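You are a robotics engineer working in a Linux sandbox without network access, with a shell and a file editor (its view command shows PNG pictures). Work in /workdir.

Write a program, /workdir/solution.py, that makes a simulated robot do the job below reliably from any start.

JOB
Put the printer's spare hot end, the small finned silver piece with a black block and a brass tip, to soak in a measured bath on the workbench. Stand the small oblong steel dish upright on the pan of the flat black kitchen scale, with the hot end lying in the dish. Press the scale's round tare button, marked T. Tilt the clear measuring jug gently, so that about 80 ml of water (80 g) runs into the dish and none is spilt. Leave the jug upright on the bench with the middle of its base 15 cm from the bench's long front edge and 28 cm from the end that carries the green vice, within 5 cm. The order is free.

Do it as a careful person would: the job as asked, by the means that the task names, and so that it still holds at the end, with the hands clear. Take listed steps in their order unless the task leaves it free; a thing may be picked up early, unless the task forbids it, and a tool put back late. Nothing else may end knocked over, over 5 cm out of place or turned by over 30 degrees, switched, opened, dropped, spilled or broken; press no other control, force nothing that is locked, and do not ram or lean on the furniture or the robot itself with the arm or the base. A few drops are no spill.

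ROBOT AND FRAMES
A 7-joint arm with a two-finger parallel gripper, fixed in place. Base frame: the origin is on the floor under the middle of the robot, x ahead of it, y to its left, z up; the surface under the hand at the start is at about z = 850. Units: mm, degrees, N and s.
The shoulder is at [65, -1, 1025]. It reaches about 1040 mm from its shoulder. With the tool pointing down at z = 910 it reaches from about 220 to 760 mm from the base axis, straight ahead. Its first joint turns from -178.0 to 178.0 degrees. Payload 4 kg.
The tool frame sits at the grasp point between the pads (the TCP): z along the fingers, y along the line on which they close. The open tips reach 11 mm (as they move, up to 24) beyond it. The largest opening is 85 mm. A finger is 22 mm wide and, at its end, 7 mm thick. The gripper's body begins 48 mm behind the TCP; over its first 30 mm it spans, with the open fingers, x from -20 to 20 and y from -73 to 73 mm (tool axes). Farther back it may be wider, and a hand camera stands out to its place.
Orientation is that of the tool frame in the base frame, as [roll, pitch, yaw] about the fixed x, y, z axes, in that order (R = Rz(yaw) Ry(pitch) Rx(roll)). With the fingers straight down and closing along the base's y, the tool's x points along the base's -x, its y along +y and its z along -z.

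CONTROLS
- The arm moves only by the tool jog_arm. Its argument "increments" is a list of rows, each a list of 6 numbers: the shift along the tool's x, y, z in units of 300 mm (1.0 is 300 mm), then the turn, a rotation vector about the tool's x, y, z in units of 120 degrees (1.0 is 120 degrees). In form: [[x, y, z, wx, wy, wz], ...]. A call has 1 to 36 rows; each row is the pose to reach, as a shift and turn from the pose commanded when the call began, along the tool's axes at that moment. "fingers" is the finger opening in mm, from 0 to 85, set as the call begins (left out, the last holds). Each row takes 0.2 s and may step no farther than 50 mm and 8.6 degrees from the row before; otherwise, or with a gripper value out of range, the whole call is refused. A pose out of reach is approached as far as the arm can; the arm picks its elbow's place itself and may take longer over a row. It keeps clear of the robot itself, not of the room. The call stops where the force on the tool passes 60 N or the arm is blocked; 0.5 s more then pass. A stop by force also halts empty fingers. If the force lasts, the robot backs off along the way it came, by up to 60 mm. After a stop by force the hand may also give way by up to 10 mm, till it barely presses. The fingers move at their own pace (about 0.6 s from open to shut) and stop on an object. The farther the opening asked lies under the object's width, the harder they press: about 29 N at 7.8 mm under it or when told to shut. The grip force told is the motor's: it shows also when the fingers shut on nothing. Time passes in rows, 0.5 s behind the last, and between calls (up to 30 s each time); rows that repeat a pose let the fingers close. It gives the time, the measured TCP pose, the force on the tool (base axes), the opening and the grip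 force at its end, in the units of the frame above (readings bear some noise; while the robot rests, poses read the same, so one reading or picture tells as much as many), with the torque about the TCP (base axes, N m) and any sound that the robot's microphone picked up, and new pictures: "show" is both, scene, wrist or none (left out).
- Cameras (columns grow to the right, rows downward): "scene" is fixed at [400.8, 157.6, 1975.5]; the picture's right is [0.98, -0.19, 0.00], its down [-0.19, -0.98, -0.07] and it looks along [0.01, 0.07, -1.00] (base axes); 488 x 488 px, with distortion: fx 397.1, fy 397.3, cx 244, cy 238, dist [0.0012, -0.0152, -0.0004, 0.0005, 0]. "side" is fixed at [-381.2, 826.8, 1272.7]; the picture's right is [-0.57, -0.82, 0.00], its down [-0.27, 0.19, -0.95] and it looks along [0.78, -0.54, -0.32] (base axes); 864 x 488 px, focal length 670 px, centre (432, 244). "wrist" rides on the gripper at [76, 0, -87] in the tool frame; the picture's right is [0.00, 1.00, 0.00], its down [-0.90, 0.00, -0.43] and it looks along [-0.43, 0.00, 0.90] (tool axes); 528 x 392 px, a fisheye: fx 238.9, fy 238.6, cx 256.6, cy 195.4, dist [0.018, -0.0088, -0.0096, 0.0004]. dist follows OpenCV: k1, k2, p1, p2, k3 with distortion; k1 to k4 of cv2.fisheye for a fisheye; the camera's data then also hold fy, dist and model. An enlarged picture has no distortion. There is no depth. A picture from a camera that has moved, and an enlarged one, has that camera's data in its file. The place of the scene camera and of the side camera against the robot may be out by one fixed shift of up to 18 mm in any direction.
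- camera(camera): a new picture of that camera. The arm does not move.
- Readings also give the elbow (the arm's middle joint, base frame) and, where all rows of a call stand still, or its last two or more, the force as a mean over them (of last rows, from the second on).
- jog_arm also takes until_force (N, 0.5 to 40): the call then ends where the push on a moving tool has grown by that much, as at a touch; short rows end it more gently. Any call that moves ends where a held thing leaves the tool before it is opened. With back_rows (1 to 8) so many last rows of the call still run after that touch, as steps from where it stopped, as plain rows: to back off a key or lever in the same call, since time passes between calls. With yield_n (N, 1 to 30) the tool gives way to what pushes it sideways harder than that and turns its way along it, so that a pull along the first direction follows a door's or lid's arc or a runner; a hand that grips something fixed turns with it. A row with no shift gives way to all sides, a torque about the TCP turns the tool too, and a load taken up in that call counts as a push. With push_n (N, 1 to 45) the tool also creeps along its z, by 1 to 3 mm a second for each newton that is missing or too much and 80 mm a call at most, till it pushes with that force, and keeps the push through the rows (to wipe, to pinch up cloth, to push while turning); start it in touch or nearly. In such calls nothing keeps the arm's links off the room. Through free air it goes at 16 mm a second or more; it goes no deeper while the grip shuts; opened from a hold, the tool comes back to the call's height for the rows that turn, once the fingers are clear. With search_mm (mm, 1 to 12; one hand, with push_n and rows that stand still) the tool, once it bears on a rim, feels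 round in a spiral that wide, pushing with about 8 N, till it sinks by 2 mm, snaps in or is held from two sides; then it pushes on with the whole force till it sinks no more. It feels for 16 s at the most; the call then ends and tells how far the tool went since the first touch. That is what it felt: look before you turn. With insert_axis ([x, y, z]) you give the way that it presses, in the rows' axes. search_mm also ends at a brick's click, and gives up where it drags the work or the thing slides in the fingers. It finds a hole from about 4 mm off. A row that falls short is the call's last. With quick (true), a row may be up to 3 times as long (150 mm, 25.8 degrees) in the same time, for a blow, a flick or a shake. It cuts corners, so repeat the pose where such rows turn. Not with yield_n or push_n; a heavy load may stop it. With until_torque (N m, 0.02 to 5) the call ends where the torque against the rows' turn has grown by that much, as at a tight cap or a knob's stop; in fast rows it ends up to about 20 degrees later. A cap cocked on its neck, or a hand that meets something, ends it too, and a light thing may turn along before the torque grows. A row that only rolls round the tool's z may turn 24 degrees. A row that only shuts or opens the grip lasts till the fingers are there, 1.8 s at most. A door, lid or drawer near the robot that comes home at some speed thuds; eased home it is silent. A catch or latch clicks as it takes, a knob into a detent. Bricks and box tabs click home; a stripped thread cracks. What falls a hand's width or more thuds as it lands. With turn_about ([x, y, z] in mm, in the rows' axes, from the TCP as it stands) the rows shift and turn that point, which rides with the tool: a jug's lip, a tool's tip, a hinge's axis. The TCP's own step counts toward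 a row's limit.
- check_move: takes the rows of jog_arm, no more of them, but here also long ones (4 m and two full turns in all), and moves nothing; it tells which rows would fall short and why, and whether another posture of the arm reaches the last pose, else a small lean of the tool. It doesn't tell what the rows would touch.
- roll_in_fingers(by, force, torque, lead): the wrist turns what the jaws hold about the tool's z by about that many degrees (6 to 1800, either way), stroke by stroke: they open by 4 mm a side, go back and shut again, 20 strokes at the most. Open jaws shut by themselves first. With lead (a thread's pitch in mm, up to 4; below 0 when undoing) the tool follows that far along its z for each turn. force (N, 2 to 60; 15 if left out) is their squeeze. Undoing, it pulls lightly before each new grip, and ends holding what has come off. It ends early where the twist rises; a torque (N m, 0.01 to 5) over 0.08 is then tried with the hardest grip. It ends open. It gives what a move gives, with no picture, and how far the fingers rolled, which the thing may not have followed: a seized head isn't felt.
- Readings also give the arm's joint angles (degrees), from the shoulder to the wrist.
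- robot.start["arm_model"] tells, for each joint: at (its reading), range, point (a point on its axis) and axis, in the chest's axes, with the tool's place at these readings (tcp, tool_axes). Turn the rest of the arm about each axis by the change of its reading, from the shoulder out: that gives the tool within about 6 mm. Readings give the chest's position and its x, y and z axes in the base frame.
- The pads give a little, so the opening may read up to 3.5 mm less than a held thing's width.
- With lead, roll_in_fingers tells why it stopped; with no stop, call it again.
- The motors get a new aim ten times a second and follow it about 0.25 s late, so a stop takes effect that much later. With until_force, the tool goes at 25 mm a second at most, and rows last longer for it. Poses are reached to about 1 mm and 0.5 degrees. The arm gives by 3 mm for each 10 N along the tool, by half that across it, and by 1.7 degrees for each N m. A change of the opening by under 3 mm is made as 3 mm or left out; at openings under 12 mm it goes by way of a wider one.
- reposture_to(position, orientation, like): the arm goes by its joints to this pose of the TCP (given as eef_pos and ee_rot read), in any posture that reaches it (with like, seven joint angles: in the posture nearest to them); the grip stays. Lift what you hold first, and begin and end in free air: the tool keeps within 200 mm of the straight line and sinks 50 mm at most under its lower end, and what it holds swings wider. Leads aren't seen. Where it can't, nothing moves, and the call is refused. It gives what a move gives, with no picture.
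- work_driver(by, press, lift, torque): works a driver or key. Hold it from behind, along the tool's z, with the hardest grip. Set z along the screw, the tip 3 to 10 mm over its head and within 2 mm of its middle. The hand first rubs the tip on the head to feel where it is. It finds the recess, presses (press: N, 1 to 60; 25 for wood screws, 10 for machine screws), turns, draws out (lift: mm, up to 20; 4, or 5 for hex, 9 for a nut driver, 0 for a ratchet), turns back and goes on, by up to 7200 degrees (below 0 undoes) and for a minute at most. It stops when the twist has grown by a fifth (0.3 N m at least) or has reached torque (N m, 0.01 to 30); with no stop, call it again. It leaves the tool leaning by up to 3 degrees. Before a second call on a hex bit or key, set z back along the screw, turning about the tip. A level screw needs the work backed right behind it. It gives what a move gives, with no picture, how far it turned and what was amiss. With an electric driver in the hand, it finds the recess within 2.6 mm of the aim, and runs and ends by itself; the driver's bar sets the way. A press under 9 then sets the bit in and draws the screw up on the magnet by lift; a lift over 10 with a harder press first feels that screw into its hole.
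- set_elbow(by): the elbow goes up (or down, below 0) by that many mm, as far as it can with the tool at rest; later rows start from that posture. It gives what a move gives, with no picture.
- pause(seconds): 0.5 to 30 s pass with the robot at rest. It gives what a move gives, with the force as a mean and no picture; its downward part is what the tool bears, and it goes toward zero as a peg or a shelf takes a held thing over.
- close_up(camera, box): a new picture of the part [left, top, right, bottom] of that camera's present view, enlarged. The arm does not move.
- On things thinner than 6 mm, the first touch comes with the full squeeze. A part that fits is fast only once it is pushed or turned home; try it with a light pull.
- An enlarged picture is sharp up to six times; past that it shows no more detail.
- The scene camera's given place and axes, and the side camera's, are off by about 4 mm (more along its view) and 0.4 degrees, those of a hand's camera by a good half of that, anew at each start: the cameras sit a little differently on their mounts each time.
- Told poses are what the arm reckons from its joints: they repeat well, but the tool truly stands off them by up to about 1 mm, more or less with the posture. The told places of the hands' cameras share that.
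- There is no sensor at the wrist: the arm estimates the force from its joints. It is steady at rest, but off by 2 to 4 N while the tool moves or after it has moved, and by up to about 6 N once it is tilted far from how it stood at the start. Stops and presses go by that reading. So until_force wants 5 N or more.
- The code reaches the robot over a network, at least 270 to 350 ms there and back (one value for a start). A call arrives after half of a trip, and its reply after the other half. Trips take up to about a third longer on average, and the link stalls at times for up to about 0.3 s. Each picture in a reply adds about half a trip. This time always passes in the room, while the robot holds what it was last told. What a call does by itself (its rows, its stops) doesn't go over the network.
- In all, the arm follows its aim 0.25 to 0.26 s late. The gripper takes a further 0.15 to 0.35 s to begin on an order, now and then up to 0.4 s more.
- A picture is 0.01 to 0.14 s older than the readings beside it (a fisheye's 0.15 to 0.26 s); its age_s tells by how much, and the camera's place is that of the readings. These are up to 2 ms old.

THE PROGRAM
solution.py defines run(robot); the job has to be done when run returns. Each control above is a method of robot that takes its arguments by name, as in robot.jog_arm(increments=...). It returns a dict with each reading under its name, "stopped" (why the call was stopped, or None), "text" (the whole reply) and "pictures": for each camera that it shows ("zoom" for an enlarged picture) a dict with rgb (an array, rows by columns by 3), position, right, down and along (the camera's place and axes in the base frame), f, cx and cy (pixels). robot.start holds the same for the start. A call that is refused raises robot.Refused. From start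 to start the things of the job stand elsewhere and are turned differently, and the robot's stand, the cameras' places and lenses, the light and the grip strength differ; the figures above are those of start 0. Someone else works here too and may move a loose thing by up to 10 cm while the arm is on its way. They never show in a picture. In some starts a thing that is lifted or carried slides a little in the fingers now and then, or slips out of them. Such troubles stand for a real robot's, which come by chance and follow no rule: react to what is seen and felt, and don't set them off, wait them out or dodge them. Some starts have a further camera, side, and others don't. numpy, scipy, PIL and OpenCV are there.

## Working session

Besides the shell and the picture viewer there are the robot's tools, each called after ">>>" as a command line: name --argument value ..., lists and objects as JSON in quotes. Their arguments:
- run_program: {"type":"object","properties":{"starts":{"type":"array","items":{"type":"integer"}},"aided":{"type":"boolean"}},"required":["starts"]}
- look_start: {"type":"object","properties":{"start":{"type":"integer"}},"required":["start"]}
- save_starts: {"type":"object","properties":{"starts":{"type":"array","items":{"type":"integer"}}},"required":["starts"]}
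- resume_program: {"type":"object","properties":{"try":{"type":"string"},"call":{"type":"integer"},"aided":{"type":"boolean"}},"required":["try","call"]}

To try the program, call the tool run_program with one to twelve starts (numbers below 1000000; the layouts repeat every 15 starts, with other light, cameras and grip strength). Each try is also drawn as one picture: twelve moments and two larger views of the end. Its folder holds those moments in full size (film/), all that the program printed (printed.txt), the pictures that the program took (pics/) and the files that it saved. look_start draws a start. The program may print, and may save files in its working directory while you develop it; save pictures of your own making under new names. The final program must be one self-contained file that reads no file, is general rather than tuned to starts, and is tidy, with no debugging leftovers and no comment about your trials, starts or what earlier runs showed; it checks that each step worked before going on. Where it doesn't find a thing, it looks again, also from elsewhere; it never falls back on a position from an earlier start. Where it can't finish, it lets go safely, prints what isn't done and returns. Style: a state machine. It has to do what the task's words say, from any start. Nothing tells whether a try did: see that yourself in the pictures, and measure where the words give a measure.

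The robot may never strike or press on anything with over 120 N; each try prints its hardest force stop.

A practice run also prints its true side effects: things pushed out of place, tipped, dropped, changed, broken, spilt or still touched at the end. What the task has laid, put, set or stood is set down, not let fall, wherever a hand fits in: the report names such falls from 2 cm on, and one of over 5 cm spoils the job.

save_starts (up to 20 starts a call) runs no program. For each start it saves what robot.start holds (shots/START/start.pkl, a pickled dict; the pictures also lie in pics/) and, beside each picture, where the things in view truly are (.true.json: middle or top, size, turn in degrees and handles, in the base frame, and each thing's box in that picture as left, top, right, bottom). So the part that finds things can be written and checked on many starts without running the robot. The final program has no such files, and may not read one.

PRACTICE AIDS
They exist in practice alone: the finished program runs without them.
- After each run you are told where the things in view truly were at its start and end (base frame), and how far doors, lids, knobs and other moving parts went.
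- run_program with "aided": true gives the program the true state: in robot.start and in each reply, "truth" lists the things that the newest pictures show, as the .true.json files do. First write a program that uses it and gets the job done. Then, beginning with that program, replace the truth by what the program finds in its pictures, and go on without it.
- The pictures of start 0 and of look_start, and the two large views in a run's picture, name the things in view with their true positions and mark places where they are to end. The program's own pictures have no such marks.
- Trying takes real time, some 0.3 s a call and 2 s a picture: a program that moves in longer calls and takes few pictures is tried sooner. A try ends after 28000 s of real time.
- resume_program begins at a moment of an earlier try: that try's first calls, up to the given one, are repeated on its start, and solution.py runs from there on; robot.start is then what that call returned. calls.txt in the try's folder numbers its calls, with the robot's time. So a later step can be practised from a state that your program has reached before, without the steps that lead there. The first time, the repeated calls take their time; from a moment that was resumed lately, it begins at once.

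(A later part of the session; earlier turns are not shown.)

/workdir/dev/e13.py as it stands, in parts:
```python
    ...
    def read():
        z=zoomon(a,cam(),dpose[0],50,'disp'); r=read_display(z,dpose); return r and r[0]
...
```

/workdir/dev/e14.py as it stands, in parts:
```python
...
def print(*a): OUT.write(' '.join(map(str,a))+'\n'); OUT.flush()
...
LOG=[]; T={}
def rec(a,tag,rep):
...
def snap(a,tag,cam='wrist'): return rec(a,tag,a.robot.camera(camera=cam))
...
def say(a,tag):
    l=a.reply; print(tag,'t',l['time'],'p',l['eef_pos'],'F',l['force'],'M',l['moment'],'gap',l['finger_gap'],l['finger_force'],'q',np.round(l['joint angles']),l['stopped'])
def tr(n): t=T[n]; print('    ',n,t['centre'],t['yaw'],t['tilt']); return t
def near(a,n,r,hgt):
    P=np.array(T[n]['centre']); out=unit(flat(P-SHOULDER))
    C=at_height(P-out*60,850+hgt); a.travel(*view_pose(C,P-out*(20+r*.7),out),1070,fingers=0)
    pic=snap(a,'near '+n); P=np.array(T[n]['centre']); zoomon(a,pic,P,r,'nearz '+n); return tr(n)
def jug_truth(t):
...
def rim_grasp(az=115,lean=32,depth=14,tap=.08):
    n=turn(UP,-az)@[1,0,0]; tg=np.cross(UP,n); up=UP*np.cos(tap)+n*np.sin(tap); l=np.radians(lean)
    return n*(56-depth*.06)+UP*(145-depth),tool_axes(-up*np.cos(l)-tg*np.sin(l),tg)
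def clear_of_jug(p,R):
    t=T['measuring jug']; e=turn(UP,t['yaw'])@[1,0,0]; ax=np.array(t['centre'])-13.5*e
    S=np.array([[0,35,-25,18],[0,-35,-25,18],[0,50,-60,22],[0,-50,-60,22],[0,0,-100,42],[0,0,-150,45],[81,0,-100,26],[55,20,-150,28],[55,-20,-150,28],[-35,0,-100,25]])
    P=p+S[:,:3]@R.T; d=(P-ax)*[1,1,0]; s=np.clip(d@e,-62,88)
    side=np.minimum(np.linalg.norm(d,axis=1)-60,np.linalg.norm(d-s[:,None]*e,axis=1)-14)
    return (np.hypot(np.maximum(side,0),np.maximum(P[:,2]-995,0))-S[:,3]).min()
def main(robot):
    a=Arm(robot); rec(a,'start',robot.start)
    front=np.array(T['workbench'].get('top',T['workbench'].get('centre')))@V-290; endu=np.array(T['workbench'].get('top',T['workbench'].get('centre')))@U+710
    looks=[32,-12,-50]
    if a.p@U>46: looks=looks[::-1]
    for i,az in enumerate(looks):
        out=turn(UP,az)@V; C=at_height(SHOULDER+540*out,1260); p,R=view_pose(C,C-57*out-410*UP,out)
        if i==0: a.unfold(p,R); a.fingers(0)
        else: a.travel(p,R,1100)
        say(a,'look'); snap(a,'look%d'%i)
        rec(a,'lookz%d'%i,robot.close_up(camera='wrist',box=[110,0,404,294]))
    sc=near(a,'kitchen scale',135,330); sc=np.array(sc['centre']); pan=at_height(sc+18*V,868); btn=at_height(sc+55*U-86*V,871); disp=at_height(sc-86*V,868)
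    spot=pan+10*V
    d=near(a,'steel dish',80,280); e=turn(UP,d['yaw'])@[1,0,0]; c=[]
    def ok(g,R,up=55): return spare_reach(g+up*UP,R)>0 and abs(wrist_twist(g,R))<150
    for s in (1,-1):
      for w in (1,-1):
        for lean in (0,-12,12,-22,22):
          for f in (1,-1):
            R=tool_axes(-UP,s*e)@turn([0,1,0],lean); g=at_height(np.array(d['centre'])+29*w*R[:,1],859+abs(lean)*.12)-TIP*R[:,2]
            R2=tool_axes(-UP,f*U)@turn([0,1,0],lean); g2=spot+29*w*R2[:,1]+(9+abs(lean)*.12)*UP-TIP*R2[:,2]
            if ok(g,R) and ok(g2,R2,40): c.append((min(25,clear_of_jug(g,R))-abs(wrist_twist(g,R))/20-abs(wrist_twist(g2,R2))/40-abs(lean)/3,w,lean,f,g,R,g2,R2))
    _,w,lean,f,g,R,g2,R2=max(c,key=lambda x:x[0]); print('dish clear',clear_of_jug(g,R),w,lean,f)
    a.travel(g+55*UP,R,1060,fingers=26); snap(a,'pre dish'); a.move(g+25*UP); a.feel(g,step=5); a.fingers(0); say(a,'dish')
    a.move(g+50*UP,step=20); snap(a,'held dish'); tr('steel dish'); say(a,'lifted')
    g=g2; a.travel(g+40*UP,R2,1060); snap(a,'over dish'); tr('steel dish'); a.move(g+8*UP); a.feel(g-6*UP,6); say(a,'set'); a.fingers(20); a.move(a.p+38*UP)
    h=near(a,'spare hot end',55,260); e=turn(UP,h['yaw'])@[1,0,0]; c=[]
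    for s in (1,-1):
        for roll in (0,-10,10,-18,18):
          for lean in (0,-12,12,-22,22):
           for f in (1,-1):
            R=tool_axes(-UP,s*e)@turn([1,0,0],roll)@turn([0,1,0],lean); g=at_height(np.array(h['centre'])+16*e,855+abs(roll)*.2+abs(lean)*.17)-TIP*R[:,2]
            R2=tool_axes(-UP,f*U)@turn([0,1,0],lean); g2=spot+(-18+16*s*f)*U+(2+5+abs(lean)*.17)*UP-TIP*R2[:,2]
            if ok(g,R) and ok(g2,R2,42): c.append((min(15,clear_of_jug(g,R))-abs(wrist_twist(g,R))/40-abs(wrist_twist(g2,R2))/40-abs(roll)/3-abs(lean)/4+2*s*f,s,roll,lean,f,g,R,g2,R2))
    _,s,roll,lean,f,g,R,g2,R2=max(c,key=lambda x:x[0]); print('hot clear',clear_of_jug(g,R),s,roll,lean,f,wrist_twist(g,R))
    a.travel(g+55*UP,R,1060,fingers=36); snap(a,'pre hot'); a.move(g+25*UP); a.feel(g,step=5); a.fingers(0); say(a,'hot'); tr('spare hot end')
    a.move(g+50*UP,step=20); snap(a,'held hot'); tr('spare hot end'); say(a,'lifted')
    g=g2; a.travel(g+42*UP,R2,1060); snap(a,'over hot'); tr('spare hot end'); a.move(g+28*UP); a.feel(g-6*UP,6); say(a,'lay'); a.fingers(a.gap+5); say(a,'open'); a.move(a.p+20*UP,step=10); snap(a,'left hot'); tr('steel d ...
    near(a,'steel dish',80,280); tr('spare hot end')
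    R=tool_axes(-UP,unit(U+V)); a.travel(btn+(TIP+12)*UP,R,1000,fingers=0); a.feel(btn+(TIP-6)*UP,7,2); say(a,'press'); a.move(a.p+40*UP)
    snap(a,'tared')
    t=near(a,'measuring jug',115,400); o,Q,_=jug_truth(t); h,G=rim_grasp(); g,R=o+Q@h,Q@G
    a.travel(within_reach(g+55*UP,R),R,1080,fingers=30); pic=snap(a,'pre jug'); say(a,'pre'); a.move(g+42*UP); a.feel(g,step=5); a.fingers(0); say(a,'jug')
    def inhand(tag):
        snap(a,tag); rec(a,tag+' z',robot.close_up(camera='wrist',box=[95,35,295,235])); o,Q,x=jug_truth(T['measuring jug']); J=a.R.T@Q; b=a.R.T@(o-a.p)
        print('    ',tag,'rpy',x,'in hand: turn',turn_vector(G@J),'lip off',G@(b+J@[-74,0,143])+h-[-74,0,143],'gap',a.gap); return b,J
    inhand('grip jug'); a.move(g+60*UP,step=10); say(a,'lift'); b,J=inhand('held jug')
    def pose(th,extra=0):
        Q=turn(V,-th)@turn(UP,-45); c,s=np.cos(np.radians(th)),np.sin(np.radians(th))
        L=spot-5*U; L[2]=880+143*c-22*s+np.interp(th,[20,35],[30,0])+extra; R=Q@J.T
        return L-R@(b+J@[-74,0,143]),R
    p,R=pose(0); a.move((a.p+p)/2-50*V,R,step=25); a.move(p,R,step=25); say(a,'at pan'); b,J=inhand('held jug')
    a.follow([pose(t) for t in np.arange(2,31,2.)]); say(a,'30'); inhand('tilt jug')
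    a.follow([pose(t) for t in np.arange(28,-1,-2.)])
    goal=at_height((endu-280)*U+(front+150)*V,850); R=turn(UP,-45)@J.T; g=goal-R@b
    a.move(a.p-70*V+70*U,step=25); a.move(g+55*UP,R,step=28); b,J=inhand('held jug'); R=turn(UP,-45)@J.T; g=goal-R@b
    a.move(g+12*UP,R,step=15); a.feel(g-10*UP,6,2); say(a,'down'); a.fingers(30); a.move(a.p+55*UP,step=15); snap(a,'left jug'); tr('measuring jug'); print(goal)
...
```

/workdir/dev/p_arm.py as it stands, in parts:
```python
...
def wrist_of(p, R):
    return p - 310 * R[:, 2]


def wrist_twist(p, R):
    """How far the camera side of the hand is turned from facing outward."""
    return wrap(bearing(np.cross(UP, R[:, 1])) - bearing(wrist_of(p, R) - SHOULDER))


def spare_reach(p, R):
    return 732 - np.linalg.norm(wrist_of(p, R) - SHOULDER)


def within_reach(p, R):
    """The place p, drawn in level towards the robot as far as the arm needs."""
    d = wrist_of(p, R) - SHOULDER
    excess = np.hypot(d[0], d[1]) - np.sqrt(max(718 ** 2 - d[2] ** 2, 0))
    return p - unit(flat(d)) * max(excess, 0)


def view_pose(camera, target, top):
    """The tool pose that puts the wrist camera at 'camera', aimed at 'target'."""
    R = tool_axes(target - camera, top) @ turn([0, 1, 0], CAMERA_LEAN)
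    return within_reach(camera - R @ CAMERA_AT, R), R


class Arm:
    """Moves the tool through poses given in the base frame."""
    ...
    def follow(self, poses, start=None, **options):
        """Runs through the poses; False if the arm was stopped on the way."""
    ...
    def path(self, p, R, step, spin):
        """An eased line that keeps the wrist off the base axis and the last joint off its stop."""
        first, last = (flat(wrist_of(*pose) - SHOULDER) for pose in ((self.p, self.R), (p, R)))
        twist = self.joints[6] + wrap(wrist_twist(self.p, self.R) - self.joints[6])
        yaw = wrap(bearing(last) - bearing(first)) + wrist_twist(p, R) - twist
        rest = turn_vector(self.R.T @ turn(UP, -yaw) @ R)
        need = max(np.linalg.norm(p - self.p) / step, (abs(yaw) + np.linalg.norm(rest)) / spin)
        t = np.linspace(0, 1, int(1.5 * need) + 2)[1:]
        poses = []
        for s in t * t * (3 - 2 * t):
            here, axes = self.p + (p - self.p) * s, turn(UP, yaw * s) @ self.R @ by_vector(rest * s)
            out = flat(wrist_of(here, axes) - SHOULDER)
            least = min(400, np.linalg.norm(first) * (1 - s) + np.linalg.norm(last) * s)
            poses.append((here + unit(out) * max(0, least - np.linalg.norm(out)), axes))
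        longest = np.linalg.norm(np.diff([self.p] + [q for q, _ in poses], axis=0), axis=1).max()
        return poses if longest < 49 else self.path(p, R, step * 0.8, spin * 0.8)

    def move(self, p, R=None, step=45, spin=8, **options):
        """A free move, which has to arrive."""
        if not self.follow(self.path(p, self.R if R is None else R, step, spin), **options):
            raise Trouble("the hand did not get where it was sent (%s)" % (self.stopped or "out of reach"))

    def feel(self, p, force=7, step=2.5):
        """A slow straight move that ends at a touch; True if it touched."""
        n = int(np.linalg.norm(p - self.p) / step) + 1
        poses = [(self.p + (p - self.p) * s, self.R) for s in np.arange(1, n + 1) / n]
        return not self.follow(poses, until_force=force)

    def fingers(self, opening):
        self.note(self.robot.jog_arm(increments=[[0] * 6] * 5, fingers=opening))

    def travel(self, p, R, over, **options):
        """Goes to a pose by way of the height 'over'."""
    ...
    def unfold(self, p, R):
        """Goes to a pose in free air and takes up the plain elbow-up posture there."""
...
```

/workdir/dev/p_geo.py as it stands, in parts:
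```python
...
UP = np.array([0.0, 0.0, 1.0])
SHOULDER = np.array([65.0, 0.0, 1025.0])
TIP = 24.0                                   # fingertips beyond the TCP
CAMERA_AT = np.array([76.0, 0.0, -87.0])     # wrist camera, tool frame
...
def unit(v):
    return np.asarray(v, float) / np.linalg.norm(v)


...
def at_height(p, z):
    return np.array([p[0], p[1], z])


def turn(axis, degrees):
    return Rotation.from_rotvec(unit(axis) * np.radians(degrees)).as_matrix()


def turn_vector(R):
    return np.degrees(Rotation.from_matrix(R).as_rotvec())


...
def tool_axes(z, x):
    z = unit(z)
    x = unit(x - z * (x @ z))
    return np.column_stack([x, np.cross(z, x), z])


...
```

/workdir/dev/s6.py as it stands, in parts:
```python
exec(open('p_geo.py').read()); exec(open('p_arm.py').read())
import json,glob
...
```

```bash
cd /workdir/dev; python - <<'E'
s=open('p_arm.py').read()
s=s.replace('''def within_reach(p, R):
    """The place p, drawn in level towards the robot as far as the arm needs."""
    d = wrist_of(p, R) - SHOULDER
    excess = np.hypot(d[0], d[1]) - np.sqrt(max(718 ** 2 - d[2] ** 2, 0))''','''def within_reach(p, R, spare=14):
    """The place p, drawn in level towards the robot as far as the arm needs."""
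    d = wrist_of(p, R) - SHOULDER
    excess = np.hypot(d[0], d[1]) - np.sqrt(max((REACH - spare) ** 2 - d[2] ** 2, 0))''')
s=s.replace("return 732 - np","return REACH - np")
s=s.replace("            poses.append((here + unit(out) * max(0, least - np.linalg.norm(out)), axes))","            here = here + unit(out) * max(0, least - np.linalg.norm(out))\n            poses.append((here if s == 1 else within_reach(here, axes, 0), axes))")
open('p_arm.py','w').write(s)
s=open('p_geo.py').read()
s=s.replace("TIP = 24.0 ","REACH = 732.0                                # of the wrist, from the shoulder\nTIP = 24.0 ")
open('p_geo.py','w').write(s)
e=open('e14.py').read()
head=e[:e.index('def main')]
open('e_head2.py','w').write(head)
open('e15.py','w').write(head+'''
def main(robot):
    a=Arm(robot); rec(a,'start',robot.start)
    wb=np.array(T['workbench'].get('top',T['workbench'].get('centre'))); lane=wb@V-110
    out=turn(UP,-20)@V; C=at_height(SHOULDER+540*out,1260); p,R=view_pose(C,C-57*out-410*UP,out); a.unfold(p,R); a.fingers(0); snap(a,'look')
    sc=wb-323*U+76*V; spot=at_height(sc+28*V,868)
    def ok(g,R,up=55): return spare_reach(g+up*UP,R)>0 and abs(wrist_twist(g,R))<150
    def held(n,tag):
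        snap(a,'held '+n); t=T[n]; rel=a.R.T@(np.array(t['centre'])-a.p); print('   ',tag,n,'t',a.reply['time'],'z',round(a.p[2]),'rel',rel,'tilt',t['tilt'],'yaw',t['yaw'],'gap',a.gap)
    def carry(n,g,R,g2,R2,high):
        a.move(g+20*UP,step=15); held(n,'20'); a.move(g+high*UP,step=15); held(n,'up')
        z=a.p[2]; w1=a.p+V*min(0,lane-a.p@V); w2=at_height(g2+V*(lane-g2@V),z)
        a.move(w1); held(n,'w1'); a.move(w2,R2); held(n,'w2'); a.move(at_height(g2,g2[2]+36)); held(n,'over')
    for tries in range(3):
      try:
        snap(a,'pre'); d=T['steel dish']; e=turn(UP,d['yaw'])@[1,0,0]; c=[]
        for s in (1,-1):
          for w in (1,-1):
            for lean in (0,-12,12,-22,22):
              for f in (1,-1):
                R=tool_axes(-UP,s*e)@turn([0,1,0],lean); g=at_height(np.array(d['centre'])+29*w*R[:,1],859+abs(lean)*.12)-TIP*R[:,2]
                R2=tool_axes(-UP,f*U)@turn([0,1,0],lean); g2=spot+29*w*R2[:,1]+(9+abs(lean)*.12)*UP-TIP*R2[:,2]
                if ok(g,R) and ok(g2,R2,40): c.append((min(25,clear_of_jug(g,R))-abs(wrist_twist(g,R))/20-abs(wrist_twist(g2,R2))/40-abs(lean)/3,w,lean,f,g,R,g2,R2))
        _,w,lean,f,g,R,g2,R2=max(c,key=lambda x:x[0])
        a.travel(g+55*UP,R,1060,fingers=26); snap(a,'pre dish')
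        if T['steel dish']['centre']!=d['centre']: continue
        a.move(g+25*UP); a.feel(g,step=5); a.fingers(0); say(a,'dish')
        carry('steel dish',g,R,g2,R2,48); a.move(g2+8*UP); a.feel(g2-6*UP,6); say(a,'set'); a.fingers(20); a.move(a.p+38*UP); break
      except Trouble as e: say(a,'TROUBLE'); snap(a,'lost'); tr('steel dish'); a.move(within_reach(a.p+100*UP,a.R))
    for tries in range(3):
      try:
        h=near(a,'spare hot end',55,260); e=turn(UP,h['yaw'])@[1,0,0]; c=[]
        for s in (1,-1):
          for roll in (0,-6,6,-11,11):
           for lean in (0,-12,12,-22,22):
            for f in (1,-1):
              R=tool_axes(-UP,s*e)@turn([1,0,0],roll)@turn([0,1,0],lean); g=at_height(np.array(h['centre'])-16*e,859+abs(lean)*.08)-TIP*R[:,2]
              R2=tool_axes(-UP,f*U)@turn([0,1,0],lean); g2=spot+(-18-16*s*f)*U+(4+9+abs(lean)*.08)*UP-TIP*R2[:,2]
              if ok(g,R) and ok(g2,R2,42): c.append((min(10,clear_of_jug(g,R))-abs(wrist_twist(g,R))/40-abs(wrist_twist(g2,R2))/40-abs(roll)/3-abs(lean)/4,s,roll,lean,f,g,R,g2,R2))
        _,s,roll,lean,f,g,R,g2,R2=max(c,key=lambda x:x[0]); print('hot clear',clear_of_jug(g,R),s,roll,lean,f,wrist_twist(g,R))
        a.travel(g+55*UP,R,1060,fingers=38); snap(a,'pre hot')
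        if T['spare hot end']['centre']!=h['centre']: continue
        a.move(g+25*UP); a.feel(g,step=5); a.fingers(0); say(a,'hot')
        carry('spare hot end',g,R,g2,R2,48); a.move(g2+26*UP); a.feel(g2-6*UP,6); say(a,'lay'); print(g2); a.fingers(a.gap+5); a.move(a.p+20*UP,step=10); snap(a,'left hot'); tr('steel dish'); tr('spare hot end'); a.move(a.p+20*UP); break
      except Trouble as e: say(a,'TROUBLE'); snap(a,'lost'); tr('spare hot end'); a.move(within_reach(a.p+100*UP,a.R))
    for tries in range(3):
      try:
        t=near(a,'measuring jug',115,400); o,Q,_=jug_truth(t); h,G=rim_grasp(depth=22); g,R=o+Q@h,Q@G
        a.travel(within_reach(g+60*UP,R),R,1080,fingers=30); pic=snap(a,'pre jug')
        if T['measuring jug']['centre']!=t['centre']: continue
        a.move(g+50*UP); a.feel(g,step=5); a.fingers(0); say(a,'jug')
        def inhand(tag):
            snap(a,tag); o,Q,x=jug_truth(T['measuring jug']); J=a.R.T@Q; b=a.R.T@(o-a.p)
            print('    ',tag,'t',a.reply['time'],'z',round(a.p[2]),'turn(tool)',turn_vector(J@G),'grasp off',G@(b+J@h),'gap',a.gap,'F',a.reply['force']); return b,J
        b,J=inhand('grip jug'); a.move(g+15*UP,step=8); inhand('held jug'); a.move(g+30*UP,step=8); inhand('held jug'); R=turn(UP,-45)@J.T
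        w1=a.p+V*min(0,lane-50-a.p@V); a.move(w1,R,step=25); inhand('held jug')
        def pose(th):
            Q=turn(V,-th)@turn(UP,-45); c,s=np.cos(np.radians(th)),np.sin(np.radians(th))
            L=spot-5*U; L[2]=880+143*c-22*s+np.interp(th,[20,35],[30,0]); R=Q@J.T
            return L-R@(b+J@[-74,0,143]),R
        p,R=pose(0); w2=at_height(p+V*(lane-50-p@V),a.p[2]); a.move((w1+w2)/2,step=25); inhand('held jug'); a.move(w2,step=25); inhand('held jug')
        a.move(at_height(w2,p[2]),step=15); inhand('held jug'); a.move(p,R,step=25); b,J=inhand('held jug')
        for k in (0,12): a.follow([pose(t) for t in np.arange(k+1,k+12.1,1.)]); inhand('tilt jug')
        for k in range(6): a.follow([pose(24+x) for x in (1,2,3,2,1,0,-1,-2,-3,-2,-1,0)]); inhand('tilt jug')
        a.follow([pose(t) for t in np.arange(22,-1,-2.)]); a.move(at_height(w2,p[2]),step=25)
        goal=wb+430*U-140*V; b,J=inhand('held jug'); R=turn(UP,-45)@J.T; g=at_height(goal,850)-R@b
        a.move(g+30*UP,R,step=28); b,J=inhand('held jug'); R=turn(UP,-45)@J.T; g=at_height(goal,850)-R@b
        a.move(g+12*UP,R,step=15); a.feel(g-10*UP,6,2); say(a,'down'); a.fingers(30); a.move(a.p+60*UP,step=15); snap(a,'left jug'); tr('measuring jug'); break
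      except Trouble as e: say(a,'TROUBLE'); snap(a,'lost'); tr('measuring jug'); a.fingers(30); a.move(within_reach(a.p+80*UP,a.R))
def run(robot):
    try: main(robot)
    except Trouble as e: print(e)
    finally: pickle.dump(LOG,open('log.pkl','wb'))
''')
E
cat p_geo.py p_arm.py e15.py > ../solution.py; python -m pyflakes ../solution.py 2>/dev/null | head
```

```text
(no output)
```

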